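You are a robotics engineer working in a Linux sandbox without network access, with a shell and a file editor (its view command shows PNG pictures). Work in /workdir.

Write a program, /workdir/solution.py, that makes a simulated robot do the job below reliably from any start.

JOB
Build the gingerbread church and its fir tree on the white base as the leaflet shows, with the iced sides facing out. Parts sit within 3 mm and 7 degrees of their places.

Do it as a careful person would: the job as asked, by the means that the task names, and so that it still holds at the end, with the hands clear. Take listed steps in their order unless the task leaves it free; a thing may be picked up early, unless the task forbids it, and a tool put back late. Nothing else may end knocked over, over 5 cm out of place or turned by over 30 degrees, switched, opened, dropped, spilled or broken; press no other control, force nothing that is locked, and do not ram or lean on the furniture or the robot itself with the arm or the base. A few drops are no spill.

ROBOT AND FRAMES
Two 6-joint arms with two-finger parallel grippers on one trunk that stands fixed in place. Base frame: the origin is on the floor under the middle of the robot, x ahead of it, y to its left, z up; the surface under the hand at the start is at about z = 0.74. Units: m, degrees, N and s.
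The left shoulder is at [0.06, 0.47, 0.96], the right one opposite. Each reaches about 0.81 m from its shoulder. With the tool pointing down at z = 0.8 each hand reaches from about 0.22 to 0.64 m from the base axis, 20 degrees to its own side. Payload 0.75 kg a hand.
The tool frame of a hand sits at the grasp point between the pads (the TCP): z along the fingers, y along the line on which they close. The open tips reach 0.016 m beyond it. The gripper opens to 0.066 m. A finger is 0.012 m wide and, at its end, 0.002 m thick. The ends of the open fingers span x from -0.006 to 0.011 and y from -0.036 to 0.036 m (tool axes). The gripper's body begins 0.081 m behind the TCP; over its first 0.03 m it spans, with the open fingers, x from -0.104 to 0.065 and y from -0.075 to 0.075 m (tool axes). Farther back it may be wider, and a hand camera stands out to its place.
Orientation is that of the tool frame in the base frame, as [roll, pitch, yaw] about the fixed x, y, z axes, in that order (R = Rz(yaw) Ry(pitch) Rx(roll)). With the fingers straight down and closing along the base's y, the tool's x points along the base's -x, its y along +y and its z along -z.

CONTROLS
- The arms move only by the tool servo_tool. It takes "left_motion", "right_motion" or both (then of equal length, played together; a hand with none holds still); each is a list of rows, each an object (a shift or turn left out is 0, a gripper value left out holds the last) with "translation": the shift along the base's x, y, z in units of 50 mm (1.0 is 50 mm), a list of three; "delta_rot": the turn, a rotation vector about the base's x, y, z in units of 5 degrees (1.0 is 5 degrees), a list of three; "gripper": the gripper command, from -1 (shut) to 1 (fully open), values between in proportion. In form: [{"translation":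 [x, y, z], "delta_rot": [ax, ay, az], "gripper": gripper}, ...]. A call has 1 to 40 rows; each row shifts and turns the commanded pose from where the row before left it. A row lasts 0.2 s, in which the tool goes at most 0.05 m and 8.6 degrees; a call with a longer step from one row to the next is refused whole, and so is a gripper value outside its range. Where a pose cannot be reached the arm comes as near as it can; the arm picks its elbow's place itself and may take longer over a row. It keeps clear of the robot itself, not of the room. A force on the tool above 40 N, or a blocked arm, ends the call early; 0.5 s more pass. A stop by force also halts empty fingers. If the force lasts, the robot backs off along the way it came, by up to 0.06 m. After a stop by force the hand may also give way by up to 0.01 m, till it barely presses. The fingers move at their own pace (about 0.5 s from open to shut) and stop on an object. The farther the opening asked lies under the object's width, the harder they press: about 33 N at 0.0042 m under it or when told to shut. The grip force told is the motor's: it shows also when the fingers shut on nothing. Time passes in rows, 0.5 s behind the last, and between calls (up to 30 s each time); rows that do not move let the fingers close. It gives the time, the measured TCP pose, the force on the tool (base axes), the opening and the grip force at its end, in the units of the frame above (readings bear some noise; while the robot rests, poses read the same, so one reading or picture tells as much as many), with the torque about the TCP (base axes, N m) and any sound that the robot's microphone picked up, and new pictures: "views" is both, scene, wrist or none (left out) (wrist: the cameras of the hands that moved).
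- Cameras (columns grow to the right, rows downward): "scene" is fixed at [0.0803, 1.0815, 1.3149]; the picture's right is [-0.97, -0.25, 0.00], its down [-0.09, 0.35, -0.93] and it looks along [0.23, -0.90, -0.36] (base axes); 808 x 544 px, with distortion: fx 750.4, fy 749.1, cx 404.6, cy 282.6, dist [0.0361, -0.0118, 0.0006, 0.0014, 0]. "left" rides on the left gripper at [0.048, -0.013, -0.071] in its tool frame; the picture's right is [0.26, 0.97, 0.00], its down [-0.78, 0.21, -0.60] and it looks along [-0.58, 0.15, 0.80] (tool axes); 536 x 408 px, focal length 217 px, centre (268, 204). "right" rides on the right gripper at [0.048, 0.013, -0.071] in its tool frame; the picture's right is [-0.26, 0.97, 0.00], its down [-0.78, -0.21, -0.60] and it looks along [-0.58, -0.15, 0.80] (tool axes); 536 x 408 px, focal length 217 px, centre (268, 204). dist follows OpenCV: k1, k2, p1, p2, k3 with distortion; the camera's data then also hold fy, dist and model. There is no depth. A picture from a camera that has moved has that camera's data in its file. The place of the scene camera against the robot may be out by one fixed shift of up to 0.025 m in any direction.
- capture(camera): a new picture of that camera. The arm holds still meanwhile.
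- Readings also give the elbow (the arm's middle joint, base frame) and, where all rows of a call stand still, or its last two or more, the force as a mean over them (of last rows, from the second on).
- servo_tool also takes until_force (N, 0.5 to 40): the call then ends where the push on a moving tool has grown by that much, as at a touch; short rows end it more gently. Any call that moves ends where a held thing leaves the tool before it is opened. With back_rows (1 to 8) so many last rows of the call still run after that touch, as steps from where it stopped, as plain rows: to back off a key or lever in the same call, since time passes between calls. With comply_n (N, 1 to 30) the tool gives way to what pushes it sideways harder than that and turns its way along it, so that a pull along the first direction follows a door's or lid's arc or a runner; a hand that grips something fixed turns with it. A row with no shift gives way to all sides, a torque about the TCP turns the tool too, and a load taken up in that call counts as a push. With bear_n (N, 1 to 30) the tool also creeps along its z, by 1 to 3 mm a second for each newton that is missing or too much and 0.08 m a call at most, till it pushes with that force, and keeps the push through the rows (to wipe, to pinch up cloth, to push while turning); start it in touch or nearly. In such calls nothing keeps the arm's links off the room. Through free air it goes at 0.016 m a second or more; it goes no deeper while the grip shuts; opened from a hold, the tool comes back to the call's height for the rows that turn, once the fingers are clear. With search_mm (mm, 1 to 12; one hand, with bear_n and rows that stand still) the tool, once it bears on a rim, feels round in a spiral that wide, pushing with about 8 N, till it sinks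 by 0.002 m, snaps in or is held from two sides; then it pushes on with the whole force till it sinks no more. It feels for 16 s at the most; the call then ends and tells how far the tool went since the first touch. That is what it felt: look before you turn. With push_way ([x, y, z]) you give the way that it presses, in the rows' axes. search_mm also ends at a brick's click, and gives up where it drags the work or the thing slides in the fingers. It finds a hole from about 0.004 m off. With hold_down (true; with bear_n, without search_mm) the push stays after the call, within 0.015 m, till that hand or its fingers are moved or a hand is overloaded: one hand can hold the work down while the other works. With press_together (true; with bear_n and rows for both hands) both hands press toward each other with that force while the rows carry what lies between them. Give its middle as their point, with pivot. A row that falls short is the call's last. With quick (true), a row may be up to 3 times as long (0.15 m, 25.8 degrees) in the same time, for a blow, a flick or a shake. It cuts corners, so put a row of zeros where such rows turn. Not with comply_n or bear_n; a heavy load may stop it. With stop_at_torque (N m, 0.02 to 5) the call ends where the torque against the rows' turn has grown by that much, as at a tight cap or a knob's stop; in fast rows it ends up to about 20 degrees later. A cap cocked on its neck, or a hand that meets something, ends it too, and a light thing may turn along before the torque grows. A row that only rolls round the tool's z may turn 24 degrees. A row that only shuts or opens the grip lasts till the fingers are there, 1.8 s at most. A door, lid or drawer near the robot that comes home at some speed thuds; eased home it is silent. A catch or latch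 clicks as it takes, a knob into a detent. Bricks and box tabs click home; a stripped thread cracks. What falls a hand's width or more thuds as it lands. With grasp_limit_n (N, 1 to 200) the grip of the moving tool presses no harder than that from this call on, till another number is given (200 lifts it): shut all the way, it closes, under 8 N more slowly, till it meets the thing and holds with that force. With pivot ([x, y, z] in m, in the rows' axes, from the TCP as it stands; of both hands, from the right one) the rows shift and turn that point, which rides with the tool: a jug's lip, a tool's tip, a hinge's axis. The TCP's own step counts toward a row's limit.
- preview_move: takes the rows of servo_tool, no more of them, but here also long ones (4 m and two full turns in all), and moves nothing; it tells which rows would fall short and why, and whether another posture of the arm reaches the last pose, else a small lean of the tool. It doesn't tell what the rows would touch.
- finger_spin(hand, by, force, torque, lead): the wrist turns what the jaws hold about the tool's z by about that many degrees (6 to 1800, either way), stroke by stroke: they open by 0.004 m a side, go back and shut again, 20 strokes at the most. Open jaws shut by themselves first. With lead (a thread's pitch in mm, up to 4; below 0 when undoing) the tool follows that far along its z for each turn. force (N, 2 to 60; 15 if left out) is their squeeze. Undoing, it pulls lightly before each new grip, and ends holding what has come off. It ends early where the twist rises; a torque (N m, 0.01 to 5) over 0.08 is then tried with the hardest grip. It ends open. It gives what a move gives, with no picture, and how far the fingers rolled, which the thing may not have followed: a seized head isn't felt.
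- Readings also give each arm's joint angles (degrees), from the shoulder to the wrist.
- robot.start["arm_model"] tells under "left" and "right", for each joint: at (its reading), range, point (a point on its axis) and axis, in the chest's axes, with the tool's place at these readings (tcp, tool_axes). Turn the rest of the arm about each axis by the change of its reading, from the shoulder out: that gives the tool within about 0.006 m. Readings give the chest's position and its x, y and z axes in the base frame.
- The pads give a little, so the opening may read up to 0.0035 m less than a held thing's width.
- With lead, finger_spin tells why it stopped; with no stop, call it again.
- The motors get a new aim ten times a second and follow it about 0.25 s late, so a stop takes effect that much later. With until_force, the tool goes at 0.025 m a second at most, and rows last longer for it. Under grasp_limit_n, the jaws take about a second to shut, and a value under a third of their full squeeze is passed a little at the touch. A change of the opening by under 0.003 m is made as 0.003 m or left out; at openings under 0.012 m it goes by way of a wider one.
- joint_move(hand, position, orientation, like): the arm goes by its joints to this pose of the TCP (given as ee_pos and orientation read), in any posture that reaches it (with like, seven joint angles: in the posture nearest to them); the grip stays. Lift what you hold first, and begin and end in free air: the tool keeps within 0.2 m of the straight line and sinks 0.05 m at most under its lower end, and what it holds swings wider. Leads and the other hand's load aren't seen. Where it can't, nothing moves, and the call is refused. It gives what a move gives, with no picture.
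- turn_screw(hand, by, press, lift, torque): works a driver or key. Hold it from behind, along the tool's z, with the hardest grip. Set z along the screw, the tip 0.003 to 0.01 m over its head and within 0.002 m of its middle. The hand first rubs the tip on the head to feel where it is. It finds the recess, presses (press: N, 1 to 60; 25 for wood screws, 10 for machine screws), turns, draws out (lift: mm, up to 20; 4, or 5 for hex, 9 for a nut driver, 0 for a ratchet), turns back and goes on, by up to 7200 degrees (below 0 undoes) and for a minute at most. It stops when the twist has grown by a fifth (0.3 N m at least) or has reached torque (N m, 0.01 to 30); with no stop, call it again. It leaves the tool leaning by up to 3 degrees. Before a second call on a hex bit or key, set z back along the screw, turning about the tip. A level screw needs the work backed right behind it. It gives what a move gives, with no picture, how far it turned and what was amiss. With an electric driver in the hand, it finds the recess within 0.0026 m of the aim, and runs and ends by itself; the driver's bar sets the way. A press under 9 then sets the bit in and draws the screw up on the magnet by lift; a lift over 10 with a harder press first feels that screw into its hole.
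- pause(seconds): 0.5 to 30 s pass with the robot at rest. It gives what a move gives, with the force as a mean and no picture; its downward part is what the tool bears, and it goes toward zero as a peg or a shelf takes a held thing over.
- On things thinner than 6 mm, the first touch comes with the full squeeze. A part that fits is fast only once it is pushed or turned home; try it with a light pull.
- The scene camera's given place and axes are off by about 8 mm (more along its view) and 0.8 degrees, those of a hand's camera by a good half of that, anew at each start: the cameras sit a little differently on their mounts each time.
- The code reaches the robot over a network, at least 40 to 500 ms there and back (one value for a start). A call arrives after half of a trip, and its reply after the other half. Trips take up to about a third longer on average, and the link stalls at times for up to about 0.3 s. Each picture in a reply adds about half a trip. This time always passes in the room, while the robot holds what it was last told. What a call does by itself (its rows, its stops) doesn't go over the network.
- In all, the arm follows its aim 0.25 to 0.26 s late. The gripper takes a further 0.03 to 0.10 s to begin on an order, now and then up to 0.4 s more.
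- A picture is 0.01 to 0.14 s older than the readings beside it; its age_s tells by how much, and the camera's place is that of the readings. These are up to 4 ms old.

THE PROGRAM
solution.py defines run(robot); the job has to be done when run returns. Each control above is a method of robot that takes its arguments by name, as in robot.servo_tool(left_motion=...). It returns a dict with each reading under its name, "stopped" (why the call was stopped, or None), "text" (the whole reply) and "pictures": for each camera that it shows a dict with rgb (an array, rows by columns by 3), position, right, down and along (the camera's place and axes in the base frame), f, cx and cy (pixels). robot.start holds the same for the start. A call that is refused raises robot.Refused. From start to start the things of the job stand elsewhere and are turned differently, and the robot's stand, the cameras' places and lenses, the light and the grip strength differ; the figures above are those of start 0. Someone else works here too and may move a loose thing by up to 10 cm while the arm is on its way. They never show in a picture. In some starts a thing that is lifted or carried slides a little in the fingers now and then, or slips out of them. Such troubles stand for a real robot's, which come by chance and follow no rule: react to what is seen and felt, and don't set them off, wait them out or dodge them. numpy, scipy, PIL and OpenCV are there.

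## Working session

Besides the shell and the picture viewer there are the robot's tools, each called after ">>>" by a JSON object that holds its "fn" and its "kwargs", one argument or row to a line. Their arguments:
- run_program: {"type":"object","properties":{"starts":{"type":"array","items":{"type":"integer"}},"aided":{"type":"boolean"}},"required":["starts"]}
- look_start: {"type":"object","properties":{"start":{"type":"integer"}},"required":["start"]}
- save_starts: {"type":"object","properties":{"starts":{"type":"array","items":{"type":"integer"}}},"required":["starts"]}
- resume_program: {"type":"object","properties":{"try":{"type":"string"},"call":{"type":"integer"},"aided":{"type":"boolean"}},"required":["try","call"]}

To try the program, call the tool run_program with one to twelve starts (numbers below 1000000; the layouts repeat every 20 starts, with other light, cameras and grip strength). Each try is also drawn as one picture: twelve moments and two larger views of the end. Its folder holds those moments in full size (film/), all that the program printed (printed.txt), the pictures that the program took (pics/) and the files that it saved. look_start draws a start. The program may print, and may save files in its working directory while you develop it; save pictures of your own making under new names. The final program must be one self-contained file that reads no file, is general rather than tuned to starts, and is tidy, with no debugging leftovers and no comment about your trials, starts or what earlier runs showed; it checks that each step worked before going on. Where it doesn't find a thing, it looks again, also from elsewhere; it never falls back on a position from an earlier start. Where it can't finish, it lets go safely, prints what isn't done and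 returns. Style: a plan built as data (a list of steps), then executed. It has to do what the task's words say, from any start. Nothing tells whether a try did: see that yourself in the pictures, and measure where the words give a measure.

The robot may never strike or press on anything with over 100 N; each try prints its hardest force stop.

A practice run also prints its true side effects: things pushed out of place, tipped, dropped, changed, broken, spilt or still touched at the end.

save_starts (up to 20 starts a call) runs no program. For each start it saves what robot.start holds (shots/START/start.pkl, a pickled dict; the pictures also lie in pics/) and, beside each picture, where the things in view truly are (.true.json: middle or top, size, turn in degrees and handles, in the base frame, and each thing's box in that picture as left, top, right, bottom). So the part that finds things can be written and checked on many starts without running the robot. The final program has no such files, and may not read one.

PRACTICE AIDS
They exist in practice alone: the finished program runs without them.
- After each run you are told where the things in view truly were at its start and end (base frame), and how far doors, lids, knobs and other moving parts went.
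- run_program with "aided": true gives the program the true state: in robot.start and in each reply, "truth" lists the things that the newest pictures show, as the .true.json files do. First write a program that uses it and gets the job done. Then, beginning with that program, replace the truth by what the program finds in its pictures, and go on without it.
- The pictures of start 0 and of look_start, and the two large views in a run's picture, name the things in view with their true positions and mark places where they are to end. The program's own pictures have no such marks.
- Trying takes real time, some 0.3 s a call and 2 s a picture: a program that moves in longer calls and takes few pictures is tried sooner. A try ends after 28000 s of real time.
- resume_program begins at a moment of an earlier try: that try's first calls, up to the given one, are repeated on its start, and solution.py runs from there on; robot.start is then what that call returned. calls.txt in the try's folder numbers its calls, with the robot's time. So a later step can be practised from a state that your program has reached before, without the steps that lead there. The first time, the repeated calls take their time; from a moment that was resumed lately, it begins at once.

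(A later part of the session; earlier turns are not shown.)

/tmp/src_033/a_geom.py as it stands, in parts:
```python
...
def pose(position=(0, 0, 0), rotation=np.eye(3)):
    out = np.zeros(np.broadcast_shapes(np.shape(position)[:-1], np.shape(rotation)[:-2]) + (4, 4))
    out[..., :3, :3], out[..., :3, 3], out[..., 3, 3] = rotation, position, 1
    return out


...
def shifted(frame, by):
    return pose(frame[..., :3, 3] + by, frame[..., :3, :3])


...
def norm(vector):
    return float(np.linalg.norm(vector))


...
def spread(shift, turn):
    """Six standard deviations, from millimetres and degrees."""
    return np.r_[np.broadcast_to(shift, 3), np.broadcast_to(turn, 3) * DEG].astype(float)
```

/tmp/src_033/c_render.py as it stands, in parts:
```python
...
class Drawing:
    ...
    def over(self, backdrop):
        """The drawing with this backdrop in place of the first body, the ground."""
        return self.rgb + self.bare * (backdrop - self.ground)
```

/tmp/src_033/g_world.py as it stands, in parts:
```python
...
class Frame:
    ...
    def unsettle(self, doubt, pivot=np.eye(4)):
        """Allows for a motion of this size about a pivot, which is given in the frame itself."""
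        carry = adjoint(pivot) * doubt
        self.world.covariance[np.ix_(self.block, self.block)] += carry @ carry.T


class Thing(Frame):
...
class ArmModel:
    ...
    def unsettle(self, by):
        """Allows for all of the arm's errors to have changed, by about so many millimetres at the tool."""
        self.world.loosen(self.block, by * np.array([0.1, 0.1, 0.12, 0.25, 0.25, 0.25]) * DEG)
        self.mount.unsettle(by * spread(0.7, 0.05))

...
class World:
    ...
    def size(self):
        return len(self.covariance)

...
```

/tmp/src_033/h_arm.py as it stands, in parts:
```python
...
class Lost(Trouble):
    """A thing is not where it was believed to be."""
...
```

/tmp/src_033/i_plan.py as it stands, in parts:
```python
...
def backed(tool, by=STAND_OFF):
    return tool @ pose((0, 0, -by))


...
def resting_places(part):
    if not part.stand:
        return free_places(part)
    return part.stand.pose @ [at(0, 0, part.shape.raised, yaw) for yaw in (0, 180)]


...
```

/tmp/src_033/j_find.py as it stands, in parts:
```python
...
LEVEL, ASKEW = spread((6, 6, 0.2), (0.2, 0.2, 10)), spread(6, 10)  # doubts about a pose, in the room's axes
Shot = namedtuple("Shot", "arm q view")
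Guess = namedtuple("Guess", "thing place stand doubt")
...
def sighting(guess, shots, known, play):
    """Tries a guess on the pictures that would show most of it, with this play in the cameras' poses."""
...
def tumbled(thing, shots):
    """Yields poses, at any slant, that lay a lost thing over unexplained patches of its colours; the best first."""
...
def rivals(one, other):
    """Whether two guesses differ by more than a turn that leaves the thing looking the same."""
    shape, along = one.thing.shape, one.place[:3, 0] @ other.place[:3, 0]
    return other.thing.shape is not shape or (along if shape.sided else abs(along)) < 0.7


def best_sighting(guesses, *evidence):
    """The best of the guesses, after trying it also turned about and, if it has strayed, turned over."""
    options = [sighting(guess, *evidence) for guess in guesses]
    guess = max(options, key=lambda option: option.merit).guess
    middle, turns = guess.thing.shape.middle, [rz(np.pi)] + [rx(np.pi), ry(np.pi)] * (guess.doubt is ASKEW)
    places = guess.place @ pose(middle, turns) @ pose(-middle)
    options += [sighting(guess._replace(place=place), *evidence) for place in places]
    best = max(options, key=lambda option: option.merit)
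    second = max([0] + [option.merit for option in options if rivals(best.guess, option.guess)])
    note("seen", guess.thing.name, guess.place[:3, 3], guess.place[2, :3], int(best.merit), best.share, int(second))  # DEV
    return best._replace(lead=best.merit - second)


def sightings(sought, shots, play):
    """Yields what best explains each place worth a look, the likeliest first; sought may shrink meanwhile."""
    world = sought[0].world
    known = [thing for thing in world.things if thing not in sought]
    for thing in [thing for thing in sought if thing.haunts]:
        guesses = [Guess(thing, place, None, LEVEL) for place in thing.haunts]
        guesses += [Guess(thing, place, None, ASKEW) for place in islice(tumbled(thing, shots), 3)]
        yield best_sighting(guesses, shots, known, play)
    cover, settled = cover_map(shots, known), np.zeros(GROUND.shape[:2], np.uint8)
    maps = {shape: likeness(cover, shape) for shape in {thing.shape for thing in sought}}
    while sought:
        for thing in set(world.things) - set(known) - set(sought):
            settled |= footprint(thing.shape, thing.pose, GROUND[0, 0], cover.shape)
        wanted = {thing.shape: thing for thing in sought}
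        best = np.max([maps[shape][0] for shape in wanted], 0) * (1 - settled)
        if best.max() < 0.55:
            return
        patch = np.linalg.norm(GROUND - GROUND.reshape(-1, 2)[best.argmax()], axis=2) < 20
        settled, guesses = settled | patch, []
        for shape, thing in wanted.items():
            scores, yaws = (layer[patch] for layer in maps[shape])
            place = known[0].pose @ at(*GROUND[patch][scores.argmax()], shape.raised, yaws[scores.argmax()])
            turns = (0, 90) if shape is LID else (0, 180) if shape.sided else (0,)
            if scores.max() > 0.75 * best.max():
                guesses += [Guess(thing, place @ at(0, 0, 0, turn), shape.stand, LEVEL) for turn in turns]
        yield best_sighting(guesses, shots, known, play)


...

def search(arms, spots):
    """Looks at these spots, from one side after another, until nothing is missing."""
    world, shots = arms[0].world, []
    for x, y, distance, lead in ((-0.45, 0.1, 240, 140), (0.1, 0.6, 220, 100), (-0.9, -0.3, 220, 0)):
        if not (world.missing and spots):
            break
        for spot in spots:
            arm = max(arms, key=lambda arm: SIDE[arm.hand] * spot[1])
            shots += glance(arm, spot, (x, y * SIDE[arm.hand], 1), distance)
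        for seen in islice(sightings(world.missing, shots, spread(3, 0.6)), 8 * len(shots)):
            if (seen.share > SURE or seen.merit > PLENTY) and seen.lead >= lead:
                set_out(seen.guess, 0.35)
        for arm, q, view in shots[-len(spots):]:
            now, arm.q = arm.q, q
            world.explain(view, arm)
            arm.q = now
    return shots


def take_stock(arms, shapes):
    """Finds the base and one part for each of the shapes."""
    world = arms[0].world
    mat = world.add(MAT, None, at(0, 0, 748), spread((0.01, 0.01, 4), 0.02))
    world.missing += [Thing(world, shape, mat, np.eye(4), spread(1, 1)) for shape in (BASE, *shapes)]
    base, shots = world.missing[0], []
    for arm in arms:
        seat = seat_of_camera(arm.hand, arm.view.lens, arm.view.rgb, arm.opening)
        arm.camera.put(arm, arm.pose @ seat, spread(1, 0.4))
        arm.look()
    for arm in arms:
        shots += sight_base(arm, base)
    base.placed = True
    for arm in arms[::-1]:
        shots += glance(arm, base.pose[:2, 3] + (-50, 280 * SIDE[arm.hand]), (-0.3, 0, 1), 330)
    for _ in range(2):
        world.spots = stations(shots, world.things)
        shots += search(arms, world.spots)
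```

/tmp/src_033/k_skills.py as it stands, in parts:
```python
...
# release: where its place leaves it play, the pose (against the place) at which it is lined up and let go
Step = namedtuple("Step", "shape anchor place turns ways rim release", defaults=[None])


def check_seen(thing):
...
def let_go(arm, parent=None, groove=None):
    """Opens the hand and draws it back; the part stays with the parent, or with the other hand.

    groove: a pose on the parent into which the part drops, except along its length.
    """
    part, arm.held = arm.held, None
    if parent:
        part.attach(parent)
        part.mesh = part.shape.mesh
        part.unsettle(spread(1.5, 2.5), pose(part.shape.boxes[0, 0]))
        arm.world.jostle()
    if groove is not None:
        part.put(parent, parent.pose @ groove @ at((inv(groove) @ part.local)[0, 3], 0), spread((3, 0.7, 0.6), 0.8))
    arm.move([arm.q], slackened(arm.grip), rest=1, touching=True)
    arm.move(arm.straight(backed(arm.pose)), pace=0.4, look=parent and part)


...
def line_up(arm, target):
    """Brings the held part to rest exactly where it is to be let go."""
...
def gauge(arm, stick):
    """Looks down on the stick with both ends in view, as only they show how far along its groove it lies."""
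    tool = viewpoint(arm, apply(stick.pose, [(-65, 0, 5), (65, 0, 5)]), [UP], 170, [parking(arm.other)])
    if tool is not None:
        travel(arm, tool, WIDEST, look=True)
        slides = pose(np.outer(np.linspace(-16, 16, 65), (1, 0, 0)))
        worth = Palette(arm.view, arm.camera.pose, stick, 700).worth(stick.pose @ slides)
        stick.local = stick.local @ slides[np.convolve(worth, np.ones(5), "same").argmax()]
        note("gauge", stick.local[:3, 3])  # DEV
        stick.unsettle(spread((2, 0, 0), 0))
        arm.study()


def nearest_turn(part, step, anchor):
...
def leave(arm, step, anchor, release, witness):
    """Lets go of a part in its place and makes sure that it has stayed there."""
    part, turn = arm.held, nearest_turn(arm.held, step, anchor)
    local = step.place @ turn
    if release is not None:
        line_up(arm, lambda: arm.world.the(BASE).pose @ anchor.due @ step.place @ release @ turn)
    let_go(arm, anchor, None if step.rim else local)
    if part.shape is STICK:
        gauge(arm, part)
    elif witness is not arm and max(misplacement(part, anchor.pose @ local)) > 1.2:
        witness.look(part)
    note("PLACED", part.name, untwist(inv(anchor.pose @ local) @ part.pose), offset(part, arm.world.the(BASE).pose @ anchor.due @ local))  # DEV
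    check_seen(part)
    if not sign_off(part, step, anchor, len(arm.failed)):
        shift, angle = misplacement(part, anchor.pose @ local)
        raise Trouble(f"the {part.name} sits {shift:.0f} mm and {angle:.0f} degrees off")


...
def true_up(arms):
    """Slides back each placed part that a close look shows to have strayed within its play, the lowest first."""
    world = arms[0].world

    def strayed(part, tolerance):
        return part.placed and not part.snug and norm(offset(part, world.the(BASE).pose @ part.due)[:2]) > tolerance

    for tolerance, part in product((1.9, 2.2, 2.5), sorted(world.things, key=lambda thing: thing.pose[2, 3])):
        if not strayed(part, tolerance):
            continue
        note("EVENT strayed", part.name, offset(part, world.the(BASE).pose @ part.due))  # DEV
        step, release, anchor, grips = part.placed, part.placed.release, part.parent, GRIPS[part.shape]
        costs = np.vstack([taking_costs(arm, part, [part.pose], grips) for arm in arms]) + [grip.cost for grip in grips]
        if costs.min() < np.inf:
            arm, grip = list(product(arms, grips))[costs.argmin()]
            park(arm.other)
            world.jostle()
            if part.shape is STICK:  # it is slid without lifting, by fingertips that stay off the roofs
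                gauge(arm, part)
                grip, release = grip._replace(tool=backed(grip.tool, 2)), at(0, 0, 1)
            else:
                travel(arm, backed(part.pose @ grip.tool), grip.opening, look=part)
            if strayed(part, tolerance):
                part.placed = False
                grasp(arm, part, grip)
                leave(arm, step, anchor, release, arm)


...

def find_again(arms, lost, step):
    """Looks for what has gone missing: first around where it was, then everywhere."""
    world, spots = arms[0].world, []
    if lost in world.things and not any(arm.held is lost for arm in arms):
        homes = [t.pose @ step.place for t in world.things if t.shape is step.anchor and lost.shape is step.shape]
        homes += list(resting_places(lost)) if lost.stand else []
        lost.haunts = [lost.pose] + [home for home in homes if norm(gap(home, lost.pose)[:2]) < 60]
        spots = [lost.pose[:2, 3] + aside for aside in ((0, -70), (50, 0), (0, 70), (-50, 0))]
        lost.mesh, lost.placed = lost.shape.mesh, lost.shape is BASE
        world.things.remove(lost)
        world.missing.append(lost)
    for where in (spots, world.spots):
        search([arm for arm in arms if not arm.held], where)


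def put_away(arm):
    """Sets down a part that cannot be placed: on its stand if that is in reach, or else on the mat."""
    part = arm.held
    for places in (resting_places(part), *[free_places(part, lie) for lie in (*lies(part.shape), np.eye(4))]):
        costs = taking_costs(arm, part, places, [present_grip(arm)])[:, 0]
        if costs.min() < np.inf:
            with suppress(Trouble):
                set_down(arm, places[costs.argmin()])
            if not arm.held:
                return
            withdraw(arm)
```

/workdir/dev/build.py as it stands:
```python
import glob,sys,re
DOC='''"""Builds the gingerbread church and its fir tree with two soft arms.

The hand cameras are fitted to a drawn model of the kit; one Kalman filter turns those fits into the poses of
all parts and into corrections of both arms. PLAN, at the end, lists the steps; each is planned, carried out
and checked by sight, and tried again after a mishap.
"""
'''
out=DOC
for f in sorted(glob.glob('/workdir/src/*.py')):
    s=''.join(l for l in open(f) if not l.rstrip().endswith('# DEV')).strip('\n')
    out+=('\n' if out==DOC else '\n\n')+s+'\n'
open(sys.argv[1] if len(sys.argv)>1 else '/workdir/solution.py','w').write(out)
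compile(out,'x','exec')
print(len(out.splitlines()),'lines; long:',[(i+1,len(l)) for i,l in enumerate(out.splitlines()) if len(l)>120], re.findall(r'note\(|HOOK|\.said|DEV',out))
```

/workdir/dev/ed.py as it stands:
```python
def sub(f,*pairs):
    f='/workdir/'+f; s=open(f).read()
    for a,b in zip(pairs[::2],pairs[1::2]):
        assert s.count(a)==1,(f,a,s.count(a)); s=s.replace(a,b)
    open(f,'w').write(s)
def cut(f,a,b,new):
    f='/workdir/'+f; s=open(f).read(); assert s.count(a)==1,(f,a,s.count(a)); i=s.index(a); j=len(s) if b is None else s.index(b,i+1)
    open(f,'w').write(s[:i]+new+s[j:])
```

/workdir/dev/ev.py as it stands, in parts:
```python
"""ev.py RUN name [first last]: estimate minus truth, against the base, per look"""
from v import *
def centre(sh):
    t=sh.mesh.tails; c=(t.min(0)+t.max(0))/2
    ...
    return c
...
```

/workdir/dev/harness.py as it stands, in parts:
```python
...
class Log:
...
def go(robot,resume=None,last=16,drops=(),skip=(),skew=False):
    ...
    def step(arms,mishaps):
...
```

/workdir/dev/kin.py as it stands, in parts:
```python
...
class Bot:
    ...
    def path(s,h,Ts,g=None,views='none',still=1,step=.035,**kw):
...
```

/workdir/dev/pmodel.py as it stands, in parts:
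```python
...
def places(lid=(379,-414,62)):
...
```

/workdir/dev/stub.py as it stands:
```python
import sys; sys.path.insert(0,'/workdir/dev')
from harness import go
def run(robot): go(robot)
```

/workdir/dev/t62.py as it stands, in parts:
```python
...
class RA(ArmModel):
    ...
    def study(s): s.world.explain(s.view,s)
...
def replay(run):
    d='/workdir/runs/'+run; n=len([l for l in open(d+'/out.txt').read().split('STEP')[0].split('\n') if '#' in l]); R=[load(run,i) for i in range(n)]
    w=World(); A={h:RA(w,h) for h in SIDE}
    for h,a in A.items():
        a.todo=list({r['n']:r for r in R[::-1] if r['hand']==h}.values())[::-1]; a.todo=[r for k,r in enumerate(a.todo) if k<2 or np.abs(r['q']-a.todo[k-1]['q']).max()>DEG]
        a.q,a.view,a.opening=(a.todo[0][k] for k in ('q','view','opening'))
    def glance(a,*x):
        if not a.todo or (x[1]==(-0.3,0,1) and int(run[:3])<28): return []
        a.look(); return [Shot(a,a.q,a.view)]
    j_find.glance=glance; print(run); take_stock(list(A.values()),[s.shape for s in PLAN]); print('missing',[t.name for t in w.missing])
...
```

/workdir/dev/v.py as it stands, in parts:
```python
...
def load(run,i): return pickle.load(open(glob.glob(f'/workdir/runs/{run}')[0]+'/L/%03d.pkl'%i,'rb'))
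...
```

```bash
cd /workdir && cat > /tmp/e.py <<'EOF'
import sys; sys.path.insert(0,'/workdir/dev')
from ed import *
sub('src/j_find.py',
'''    """The best of the guesses, after trying it also turned about and, if it has strayed, turned over."""
''','''    """The best of the guesses, after trying it also turned about or over, and the parts of like size in its place."""
''',
'''    options += [sighting(guess._replace(place=place), *evidence) for place in places]
''','''    options += [sighting(guess._replace(place=place), *evidence) for place in places]
    for shape, thing in {thing.shape: thing for thing in guess.thing.world.missing}.items():
        if guess.stand and 0 < norm(shape.size - guess.thing.shape.size) < 25:
            options += [sighting(Guess(thing, place, shape.stand, LEVEL), *evidence)
                        for place in (guess.place, places[0])[:1 + shape.sided]]
''',
'''def search(arms, spots):
    """Looks at these spots, from one side after another, until nothing is missing."""
    world, shots = arms[0].world, []
''','''def search(arms, spots, earlier=()):
    """Looks at these spots, from one side after another, until nothing is missing."""
    world, shots = arms[0].world, list(earlier)
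''',
'''        shots += search(arms, world.spots)''','''        shots = search(arms, world.spots, shots)''')
sub('dev/t62.py',"; a.todo=[r for k,r in enumerate(a.todo) if k<2 or np.abs(r['q']-a.todo[k-1]['q']).max()>DEG]","")
EOF
python /tmp/e.py; grep -n "class Shape" -A14 src/e_shapes.py; cd dev; (time timeout 280 python t62.py -v 034_start24 > /tmp/a.txt) 2>&1 | grep real & (timeout 280 python t62.py 034_start21 034_start36 > /tmp/b.txt); wait; cat /tmp/a.txt /tmp/b.txt
```

```text
110:class Shape:
111-    """How a thing looks, the boxes that enclose it, the stand that it comes on, and if it has a front."""
112-
113-    def __init__(self, name, faces, boxes, stand=None, raised=0.0, sided=False):
114-        self.name, self.mesh, self.boxes = name, Mesh(faces), np.array(boxes, float)
115-        self.stand, self.raised, self.sided = stand, raised, sided
116-        self.size = np.maximum(np.ptp(self.mesh.tails, axis=0), 1)
117-        self.middle = self.mesh.tails.min(0) + self.size / 2
118-
119-
120-def holder(tab, height=TAB):
121-    faces = slab(rectangle(tab + 13.8, 28), 0, height, WOOD, (125, 115, 80),
122-                 [rectangle(tab + 1.2, SLOT)], 0.1, (80, 62, 40))
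123-    return Shape("holder", faces, [((0, 0, height / 2), (tab / 2 + 7, 14, height / 2))])
124-
real	0m40.906s
034_start24
   roof [295.5 140.5] 2620 0.88 2620 whole 1.00
   roof [296.7 -49.7] 3266 0.84 3266 whole 1.00
   peppermint stick [ 294.  -279.4] 537 0.82 537 whole 1.00
   fir tree foot [309.7 309.8] 706 0.91 706 whole 1.00
      gable wall [310. 410.] 90 -> [309.1 407.2] -473 0.0
      gable wall [310. 410.] -89 -> [309.2 407.2] -458 0.0
      long wall [310. 415.] 90 -> [308.8 419.6] 74 0.4
      long wall [310. 415.] -89 -> [308.5 419.6] 0 0.35
      narrow tower wall [310.  392.5] 90 -> [309.  392.3] -442 0.0
      narrow tower wall [310.  392.5] -89 -> [309.3 392.1] -398 0.0
      wide tower wall [310.  397.5] 90 -> [309.1 398.2] -459 0.0
      wide tower wall [310.  397.5] -89 -> [309.4 398.3] -457 0.0
      spire foot [310.  392.5] 90 -> [308.3 390.6] -69 0.27
      fir tree top [310. 410.] 90 -> [309.  409.1] 635 0.9
      spire top [310.  407.5] 90 -> [307.9 405. ] 288 0.59
      fir tree top [309.  409.1] -89 -> [308.7 408.9] 633 0.9
      spire foot [309.  409.1] 90 -> [307.8 401.4] -106 0.23
   fir tree top [309.  409.1] 635 0.9 346 whole 1.00
   spire foot [419.8 271.5] 395 0.86 395 whole 1.00
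   tower lid [ 377.3 -313.3] 778 0.9 552 whole 1.00
   spire top [419.  346.2] 494 0.89 494 whole 1.00
      narrow tower wall [520.  442.5] 90 -> [521.8 442.3] 192 0.71
      narrow tower wall [520.  442.5] -89 -> [522.  442.4] 612 0.92
      wide tower wall [520.  442.5] 90 -> [523.5 447.9] 177 0.67
      wide tower wall [520.  442.5] -89 -> [524.4 448.1] 424 0.73
      narrow tower wall [521.3 442.3] 90 -> [522.5 442.3] 194 0.72
      wide tower wall [522.  442.4] -89 -> [524.8 448.2] 425 0.73
      wide tower wall [521.3 442.3] 90 -> [523.4 447.7] 176 0.66
   narrow tower wall [522.  442.4] 612 0.92 187 whole 1.00
   wide tower wall [524.4 267. ] 1066 0.89 782 whole 1.00
   narrow tower wall [524.  356.4] 1111 0.88 837 whole 1.00
   long wall [ 437.7 -183.9] 1519 0.87 1162 whole 1.00
      gable wall [425. 435.] 60 -> [425.2 436.2] -355 0.04
      gable wall [425. 435.] -119 -> [419.8 436.1] -345 0.15
      wide tower wall [427.5 417.5] 0 -> [428.4 416.3] -290 0.1
      wide tower wall [427.5 417.5] -179 -> [429.2 416.1] -154 0.14
      wide tower wall [429.2 416.8] 1 -> [429.7 416.1] -297 0.09
      gable wall [425. 435.] 60 -> [425.2 436.2] -355 0.04
      gable wall [425. 435.] -119 -> [419.8 436.1] -345 0.15
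      long wall [427.5 445. ] 66 -> [427.2 445.7] -393 0.04
      long wall [427.5 445. ] -113 -> [427.5 445.1] -487 0.03
      wide tower wall [417.5 425. ] 90 -> [419.3 426.2] 194 0.59
      wide tower wall [417.5 425. ] -89 -> [419.  425.9] 699 0.86
      wide tower wall [418.3 425.9] 90 -> [419.4 426.8] 193 0.59
   wide tower wall [419.  425.9] 699 0.86 504 whole 1.00
   long wall [ 439.2 -322.3] 1167 0.81 947 whole 1.00
   gable wall [ 527.4 -168.2] 1702 0.95 1364 whole 1.00
   gable wall [ 526.8 -313.1] 1398 0.95 1078 whole 1.00
missing []
034_start21
   tower lid [ 334.  -225.7] 660 0.81 660 whole 1.00
   peppermint stick [ 249.4 -277.2] 494 0.79 494 whole 1.00
   roof [249.7 142.9] 3197 0.88 3197 whole 1.00
   roof [251.6 -47.1] 3117 0.85 3117 whole 1.00
   fir tree top [264.9 412.4] 518 0.87 235 whole 1.00
   spire top [373.7 349.2] 644 0.86 644 whole 1.00
   fir tree foot [263.5 314. ] 728 0.88 728 whole 1.00
   spire foot [373.7 274.1] 370 0.74 370 whole 1.00
   narrow tower wall [477.3 445.5] 510 0.89 125 whole 1.00
   wide tower wall [373.5 430.1] 713 0.79 415 whole 1.00
   narrow tower wall [478.  359.9] 916 0.81 614 whole 1.00
   long wall [ 392.4 -181.2] 1463 0.85 1138 whole 1.00
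   wide tower wall [477.5 269.9] 1063 0.81 754 whole 1.00
   long wall [ 394.  -308.4] 386 0.5 165 whole 1.00
   long wall [ 394.2 -319.9] 1066 0.79 851 whole 1.00
   gable wall [ 482.1 -165.2] 1270 0.9 1047 whole 1.00
   gable wall [ 482.3 -310.7] 1406 0.95 1100 whole 1.00
   narrow tower wall [477.  444.9] 727 0.9 521 whole 1.00
missing []
034_start36
   roof [256.8  91.3] 2398 0.82 2398 whole 1.00
   tower lid [ 334.3 -257. ] 656 0.91 621 whole 1.00
   roof [258.5 -98.9] 3354 0.86 3354 whole 1.00
   peppermint stick [ 256.3 -329.5] 247 0.77 247 whole 0.50
   spire foot [381.2 222.9] 209 0.66 209 whole 1.00
   fir tree foot [270.6 261. ] 497 0.83 497 whole 1.00
   fir tree top [269.8 361. ] 586 0.88 343 whole 1.00
   spire top [380.5 297. ] 558 0.77 558 whole 1.00
   long wall [ 399.5 -233.1] 1194 0.85 978 whole 1.00
   wide tower wall [380.  378.1] 869 0.82 538 whole 1.00
   narrow tower wall [483.6 308.5] 882 0.85 680 whole 1.00
   wide tower wall [485.9 218.7] 1106 0.8 788 whole 1.00
   long wall [ 400.4 -371.7] 1507 0.88 1198 whole 1.00
   narrow tower wall [483.8 393. ] 611 0.82 433 whole 1.00
   gable wall [ 489.6 -217.1] 1186 0.93 882 whole 1.00
   gable wall [ 490.8 -361.5] 1753 0.93 1363 whole 1.00
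missing []
```

```bash
cd /workdir && cat > /tmp/e.py <<'EOF'
import sys; sys.path.insert(0,'/workdir/dev')
from ed import *
cut('src/j_find.py','def best_sighting(','def sightings(','''def variations(seen):
    """Yields the guesses that a sighting is easily taken for: turned, slid along, or another part of like size."""
    guess, shape = seen.guess, seen.guess.thing.shape
    turns = [rz(np.pi)] + [rx(np.pi), ry(np.pi)] * (guess.doubt is ASKEW)
    turned = guess.place @ pose(shape.middle, turns) @ pose(-shape.middle)
    slid = [guess.place @ at(x, 0) for x in (-9, 9) if 0.35 < seen.share < 0.75]
    for place in (*turned, *slid):
        yield guess._replace(place=place)
    for other, thing in {thing.shape: thing for thing in guess.thing.world.missing}.items():
        if guess.stand and 0 < norm(other.size - shape.size) < 25:
            for place in (guess.place, turned[0])[:1 + other.sided]:
                yield Guess(thing, place, other.stand, LEVEL)


def best_sighting(guesses, *evidence):
    """The best of the guesses and of its variations."""
    options = [sighting(guess, *evidence) for guess in guesses]
    options += [sighting(guess, *evidence) for guess in variations(max(options, key=lambda option: option.merit))]
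    best = max(options, key=lambda option: option.merit)
    second = max([0] + [option.merit for option in options if rivals(best.guess, option.guess)])
    note("seen", best.guess.thing.name, best.guess.place[:3, 3], best.guess.place[2, :3], int(best.merit), best.share, int(second))  # DEV
    return best._replace(lead=best.merit - second)


''')
sub('src/k_skills.py',
'''        line_up(arm, lambda: arm.world.the(BASE).pose @ anchor.due @ step.place @ release @ turn)
''','''        try:
            line_up(arm, lambda: arm.world.the(BASE).pose @ anchor.due @ step.place @ release @ turn)
        except Lost as slip:  # from here it can only drop into its place
            print(f"Mishap: {slip} at its place.")
            arm.held = part
''',
'''    for tolerance, part in product((1.9, 2.2, 2.5), sorted(world.things, key=lambda thing: thing.pose[2, 3])):
        if not strayed(part, tolerance):
''','''    for attempt, part in product(range(3), sorted(world.things, key=lambda thing: thing.pose[2, 3])):
        tolerance = 1.9 + 0.3 * attempt
        if not strayed(part, tolerance):
''',
'backed(grip.tool, 2)), at(0, 0, 1)','backed(grip.tool, 1.6 - 0.8 * attempt)), at(0, 0, 1)')
EOF
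python /tmp/e.py; cd dev; cat > t63.py <<'EOF'
from v import *
import j_find
np.set_printoptions(precision=1,suppress=True)
j_find.camera_of=lambda s:s.q
for ids in ((116,117,118,119),(116,117,118,119,120,121,122,123),range(116,128)):
    R=[load('034_start21',i) for i in ids]; w=World()
    for sh,p in R[-1]['things']: w.add(sh,None,p,spread(.2,.02))
    s=Thing(w,STICK,w.things[0],np.eye(4),spread(1,1)); w.missing.append(s)
    shots=[Shot(None,r['cam'],r['view']) for r in R]; home=w.the(BASE).pose@PLAN[10].place
    x=sighting(Guess(s,home,None,LEVEL),shots,w.things,spread(3,.6)); print(x.merit,x.share,(inv(w.the(BASE).pose)@x.guess.place)[:3,3])
    for p in islice(tumbled(s,shots),3):
        x=sighting(Guess(s,p,None,ASKEW),shots,w.things,spread(3,.6)); print('   ',x.merit,x.share,(inv(w.the(BASE).pose)@x.guess.place)[:3,3])
    x=sighting(Guess(s,home,None,spread((6,6,1),(.2,.2,10))),shots,w.things,spread(3,.6)); print(x.merit,x.share,(inv(w.the(BASE).pose)@x.guess.place)[:3,3])
EOF
python t63.py
```

```text
-11.299999999999955 0.33547557840616965 [ 54.8   0.  117.3]
    -178.79999999999995 0.12309644670050761 [ 186.2 -242.5    8.1]
    -179.5 0.12278481012658228 [ 194.6 -242.     8.6]
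    -95.30000000000001 0.22427440633245382 [ 172.2 -232.6   18.9]
56.85000000000002 0.42392717815344605 [ 54.7   0.2 117.9]
17.200000000000045 0.37028301886792453 [ 54.8   0.1 117.3]
    -110.79999999999995 0.21618357487922704 [ 185.6 -244.     4.9]
    -114.09999999999997 0.211864406779661 [ 180.5 -245.1    3.8]
    -113.5 0.20987654320987653 [ 178.4 -246.5    2.3]
48.650000000000034 0.4052213393870602 [ 54.9   0.2 117.7]
-144.74999999999997 0.21148325358851677 [ 55.5   0.5 116.7]
    -278.59999999999997 0.0 [  24.4 -243.6  156.4]
    -227.14999999999998 0.069221260815822 [ 130.3 -249.2    5.6]
    -224.29999999999995 0.06892230576441102 [ 126.5 -249.9    5.1]
-147.25 0.2104265402843602 [ 55.5   0.5 116.6]
```

```bash
cd /workdir && cat > /tmp/e.py <<'EOF'
import sys; sys.path.insert(0,'/workdir/dev')
from ed import *
cut('src/k_skills.py','def find_again(','def put_away(','''def lies_at(stick, place, arm):
    """Whether the stick lies in this groove or cradle, where its colour tells more than its edges."""
    stick.put(stick.world.the(BASE), place, IN_GROOVE)
    return gauge(arm, stick) and stick.alike > 0.8


def find_again(arms, lost, step):
    """Looks for what has gone missing: first around where it was, then everywhere."""
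    world, free, spots = arms[0].world, [arm for arm in arms if not arm.held], []
    if lost in world.things and not any(arm.held is lost for arm in arms):
        homes = [t.pose @ step.place for t in world.things if t.shape is step.anchor and lost.shape is step.shape]
        homes += list(resting_places(lost)) if lost.stand else []
        homes = [home for home in homes if norm(gap(home, lost.pose)[:2]) < 60]
        spots = [lost.pose[:2, 3] + aside for aside in ((0, -70), (50, 0), (0, 70), (-50, 0))]
        lost.haunts, lost.mesh, lost.placed = [lost.pose, *homes], lost.shape.mesh, lost.shape is BASE
        if not (lost.shape is STICK and homes and lies_at(lost, homes[0], nearer(free, spots[1]))):
            world.things.remove(lost)
            world.missing.append(lost)
    for where in (spots, world.spots):
        search(free, where)


''')
sub('src/k_skills.py',
'''at((inv(groove) @ part.local)[0, 3], 0), spread((3, 0.7, 0.6), 0.8))''','''at((inv(groove) @ part.local)[0, 3], 0), IN_GROOVE)''',
'''ways rim release", defaults=[None])
''','''ways rim release", defaults=[None])
IN_GROOVE = spread((3, 0.7, 0.6), 0.8)  # the doubt about a part that has dropped into a groove
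''',
'''        stick.unsettle(spread((2, 0, 0), 0))
        arm.study()
''','''        stick.unsettle(spread((2, 0, 0), 0))
        arm.study()
    return tool is not None
''')
sub('src/j_find.py',
'''            arm = max(arms, key=lambda arm: SIDE[arm.hand] * spot[1])
''','''            arm = nearer(arms, spot)
''',
'''def search(arms,''','''def nearer(arms, spot):
    return max(arms, key=lambda arm: SIDE[arm.hand] * spot[1])


def search(arms,''')
EOF
python /tmp/e.py; cat > solution.py <<'EOF'
import sys; sys.path.insert(0,'/workdir/dev')
from harness import *
import k_skills
def run(robot):
    line=k_skills.line_up; n=[0]; g=k_skills.gauge; cs=k_skills.sign_off
    def ln(arm,t):
        if arm.held.shape is STICK:
            n[0]+=1
            if n[0]==1: return line(arm,lambda:shifted(t(),np.array([0,4.5,0])))
        return line(arm,t)
    k_skills.line_up=ln; once=[]
    def so(part,*a):
        if part.shape is STICK and n[0]==1 and not once: once.append(1); raise Lost(part,'TEST lost')
        return cs(part,*a)
    k_skills.sign_off=so
    go(robot,resume='/workdir/runs/034_start21/state10.pkl',last=11)
EOF
```

```text
(no output)
```

>>> {"fn": "resume_program", "kwargs": {
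  "try": "034_start21",
  "call": 198,
  "aided": true
}}

```text
start 21: the program ran to its end; ended at 766 s after 31 calls; force stops 0; side effects: none; picture: runs/035_start21/film.png
truly, at the start (base frame, m): gingerbread gable wall middle [0.48, -0.17, 0.802], turned -90.0 degrees; gingerbread gable wall middle [0.48, -0.315, 0.802], turned -90.0 degrees; gingerbread long wall middle [0.39, -0.185, 0.785], turned -90.0 degrees; gingerbread long wall middle [0.39, -0.325, 0.785], turned -90.0 degrees; gingerbread narrow tower wall middle [0.48, 0.44, 0.813], turned -90.0 degrees; gingerbread narrow tower wall middle [0.48, 0.355, 0.813], turned -90.0 degrees; gingerbread wide tower wall middle [0.48, 0.265, 0.813], turned -90.0 degrees; gingerbread wide tower wall middle [0.375, 0.425, 0.813], turned -90.0 degrees; gingerbread spire foot middle [0.375, 0.27, 0.779], turned -90.0 degrees; gingerbread spire top middle [0.375, 0.345, 0.804], turned -90.0 degrees; gingerbread fir tree foot middle [0.265, 0.31, 0.777], turned -90.0 degrees; gingerbread fir tree top middle [0.265, 0.41, 0.787], turned -90.0 degrees; gingerbread roof middle [0.25, -0.05, 0.762], turned -90.0 degrees; gingerbread roof middle [0.25, 0.14, 0.762], turned -90.0 degrees; peppermint stick middle [0.245, -0.28, 0.763], turned -90.0 degrees; gingerbread tower lid middle [0.331, -0.229, 0.757], turned 100.0 degrees
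truly, at the end (base frame, m): gingerbread gable wall middle [0.41, -0.069, 0.808], turned 0.0 degrees; gingerbread gable wall middle [0.41, 0.053, 0.808], turned -180.0 degrees; gingerbread long wall middle [0.369, -0.008, 0.791], turned -90.0 degrees; gingerbread narrow tower wall middle [0.41, 0.123, 0.819], turned -180.0 degrees; gingerbread narrow tower wall middle [0.41, 0.077, 0.819], turned 0.0 degrees; gingerbread wide tower wall middle [0.384, 0.099, 0.819], turned -90.0 degrees; gingerbread wide tower wall middle [0.436, 0.1, 0.819], turned 90.0 degrees; gingerbread spire foot middle [0.375, 0.27, 0.779], turned -90.0 degrees; gingerbread spire top middle [0.375, 0.345, 0.804], turned -90.0 degrees; gingerbread fir tree foot middle [0.265, 0.31, 0.777], turned -90.0 degrees; gingerbread fir tree top middle [0.265, 0.41, 0.787], turned -90.0 degrees; gingerbread roof middle [0.375, -0.008, 0.85], turned -90.0 degrees; gingerbread roof middle [0.445, -0.01, 0.85], turned 90.0 degrees; peppermint stick middle [0.41, -0.009, 0.867], turned 90.0 degrees; gingerbread tower lid middle [0.331, -0.229, 0.757], turned 100.0 degrees; slotted church base middle [0.41, 0.05, 0.759], turned -90.0 degrees
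Mishap: the peppermint stick TEST lost.
```

```bash
cd /workdir; grep -E "^[0-9]|Error|File" runs/035_start21/out.txt | grep -v " line " | cut -c1-150 | head -70; cat runs/035_start21/printed.txt
```

```text
198 STEP 10 peppermint stick
198 transfer 1.9 peppermint stick right [0. 0. 3.] t10
199 #0 r t668/8 peppermint stick 446 0.49 4376 0.94 | 0.81 0.49 0.50
200 #1 r t672/15 peppermint stick 466 0.47 6990 0.91 | 0.67 0.47 0.47
200 grasp [-0.52 0.13 0.96 | -0.27 -0.09 -0.06]
201 STOP False stopped in row 3 (right hand): the held thing left the tool; the commanded pose is now the measured one time: 675.5
201 shut 1.75 9.60 3.40
203 shut 1.91 8.60 16.40
204 #2 r t681/37 peppermint stick 365 0.65 5748 0.92 | 0.86 0.65 0.64
206 #3 r t694/64 peppermint stick 364 0.63 5905 0.90 | 0.80 0.63 0.63
208 #4 r t700/79 peppermint stick 277 0.50 6072 0.90 | 0.72 0.50 0.43
208 above [3.44 -1.40 12.67 | -0.55 -0.55 -0.24]
214 #5 r t711/105 peppermint stick 474 0.70 4101 0.93 | 0.75 0.70 0.71
215 #6 r t718/117 peppermint stick 474 0.68 2644 0.95 | 0.82
215 gauge [ 52.5  -0.1 117. ]
215 #7 r t718/118 peppermint stick 471 0.69 2644 0.94 | 0.82
215 PLACED peppermint stick [-5.05 -0.07 0.18 | 0.23 -0.03 0.31] [-0.1  5.   0.2]
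215 TROUBLE the peppermint stick TEST lost
217 #8 l t729/133 peppermint stick 282 0.68 2555 1.00 | 0.86
217 gauge [ 53.5  -0.2 116.7]
217 #9 l t729/134 peppermint stick 257 0.72 2560 1.00 | 0.86
217 EVENT strayed peppermint stick [-0.2  4.9 -0. ]
218 #10 l t732/138 peppermint stick 290 0.70 2571 1.00 | 0.87
218 gauge [ 53.4  -0.  116.8]
218 #11 l t732/139 peppermint stick 285 0.68 2572 1.00 | 0.87
219 #12 l t742/154 peppermint stick 432 0.57 4342 0.98 | 0.82 0.45 0.57 TAKEN [-0.00 -0.12 -0.04 | -0.02 0.01 -0.04]
220 #13 l t746/162 peppermint stick 467 0.34 6201 0.96 | 0.75 0.34 0.35
220 grasp [0.51 0.39 6.23 | -0.26 -0.10 0.30]
223 shut 1.75 9.40 4.90
228 #14 l t760/193 peppermint stick 467 0.54 4068 0.99 | 0.85 0.54 0.53
229 #15 l t766/199 peppermint stick 411 0.70 2556 1.00 | 0.82
229 gauge [ 58.6  -0.3 116.8]
229 #16 l t766/200 peppermint stick 405 0.71 2560 1.00 | 0.82
229 PLACED peppermint stick [0.57 -0.32 0.08 | 0.08 0.21 0.06] [-0.3 -0.6  0.1]
229 STEP 11 tower lid
Mishap: the peppermint stick TEST lost.
```

```bash
cd /workdir && cp -r src /tmp/src_035 && python dev/build.py /tmp/solution_035.py; cp dev/stub.py solution.py; cat dev/fin.py | head -30
```

```text
2357 lines; long: [] []
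"""fin.py RUN...: last true place of each part against its place (base frame, mm), from the logged truth"""
from ev import *
def homes():
    out=[]; P={BASE:np.eye(4)}
    for s in PLAN:
        p=P[s.anchor]@s.place; P[s.shape]=p; out.append((s.shape.name,apply(p,centre(s.shape))))
    return out
if __name__=='__main__':
  for run in sys.argv[1:]:
    d=glob.glob(f'/workdir/runs/{run}')[0]; s=int(d.split('start')[-1]); o=OFF[s%20]; Bt=at(460+o[0],-50+o[1],750,-90)
    n=len(glob.glob(d+'/L/*.pkl')); H=homes(); last=[None]*len(H); hist=[[] for _ in H]
    for i in range(n):
        for t in load(run,i)['truth'] or []:
            c=apply(inv(Bt),np.array(t['centre'])*1000)
            for k,(name,h) in enumerate(H):
                if name in t['name'] and norm(c-h)<8:
                    last[k]=c-h; e=tuple(np.round(c-h).astype(int).tolist())
                    if not hist[k] or hist[k][-1][1]!=e: hist[k].append((i,e))
    print(run)
    for (name,h),l,hi in zip(H,last,hist): print('  %-18s'%name,None if l is None else np.round(l,1),' '.join('%d:%s'%(i,','.join(map(str,e))) for i,e in hi[-6:]))
```

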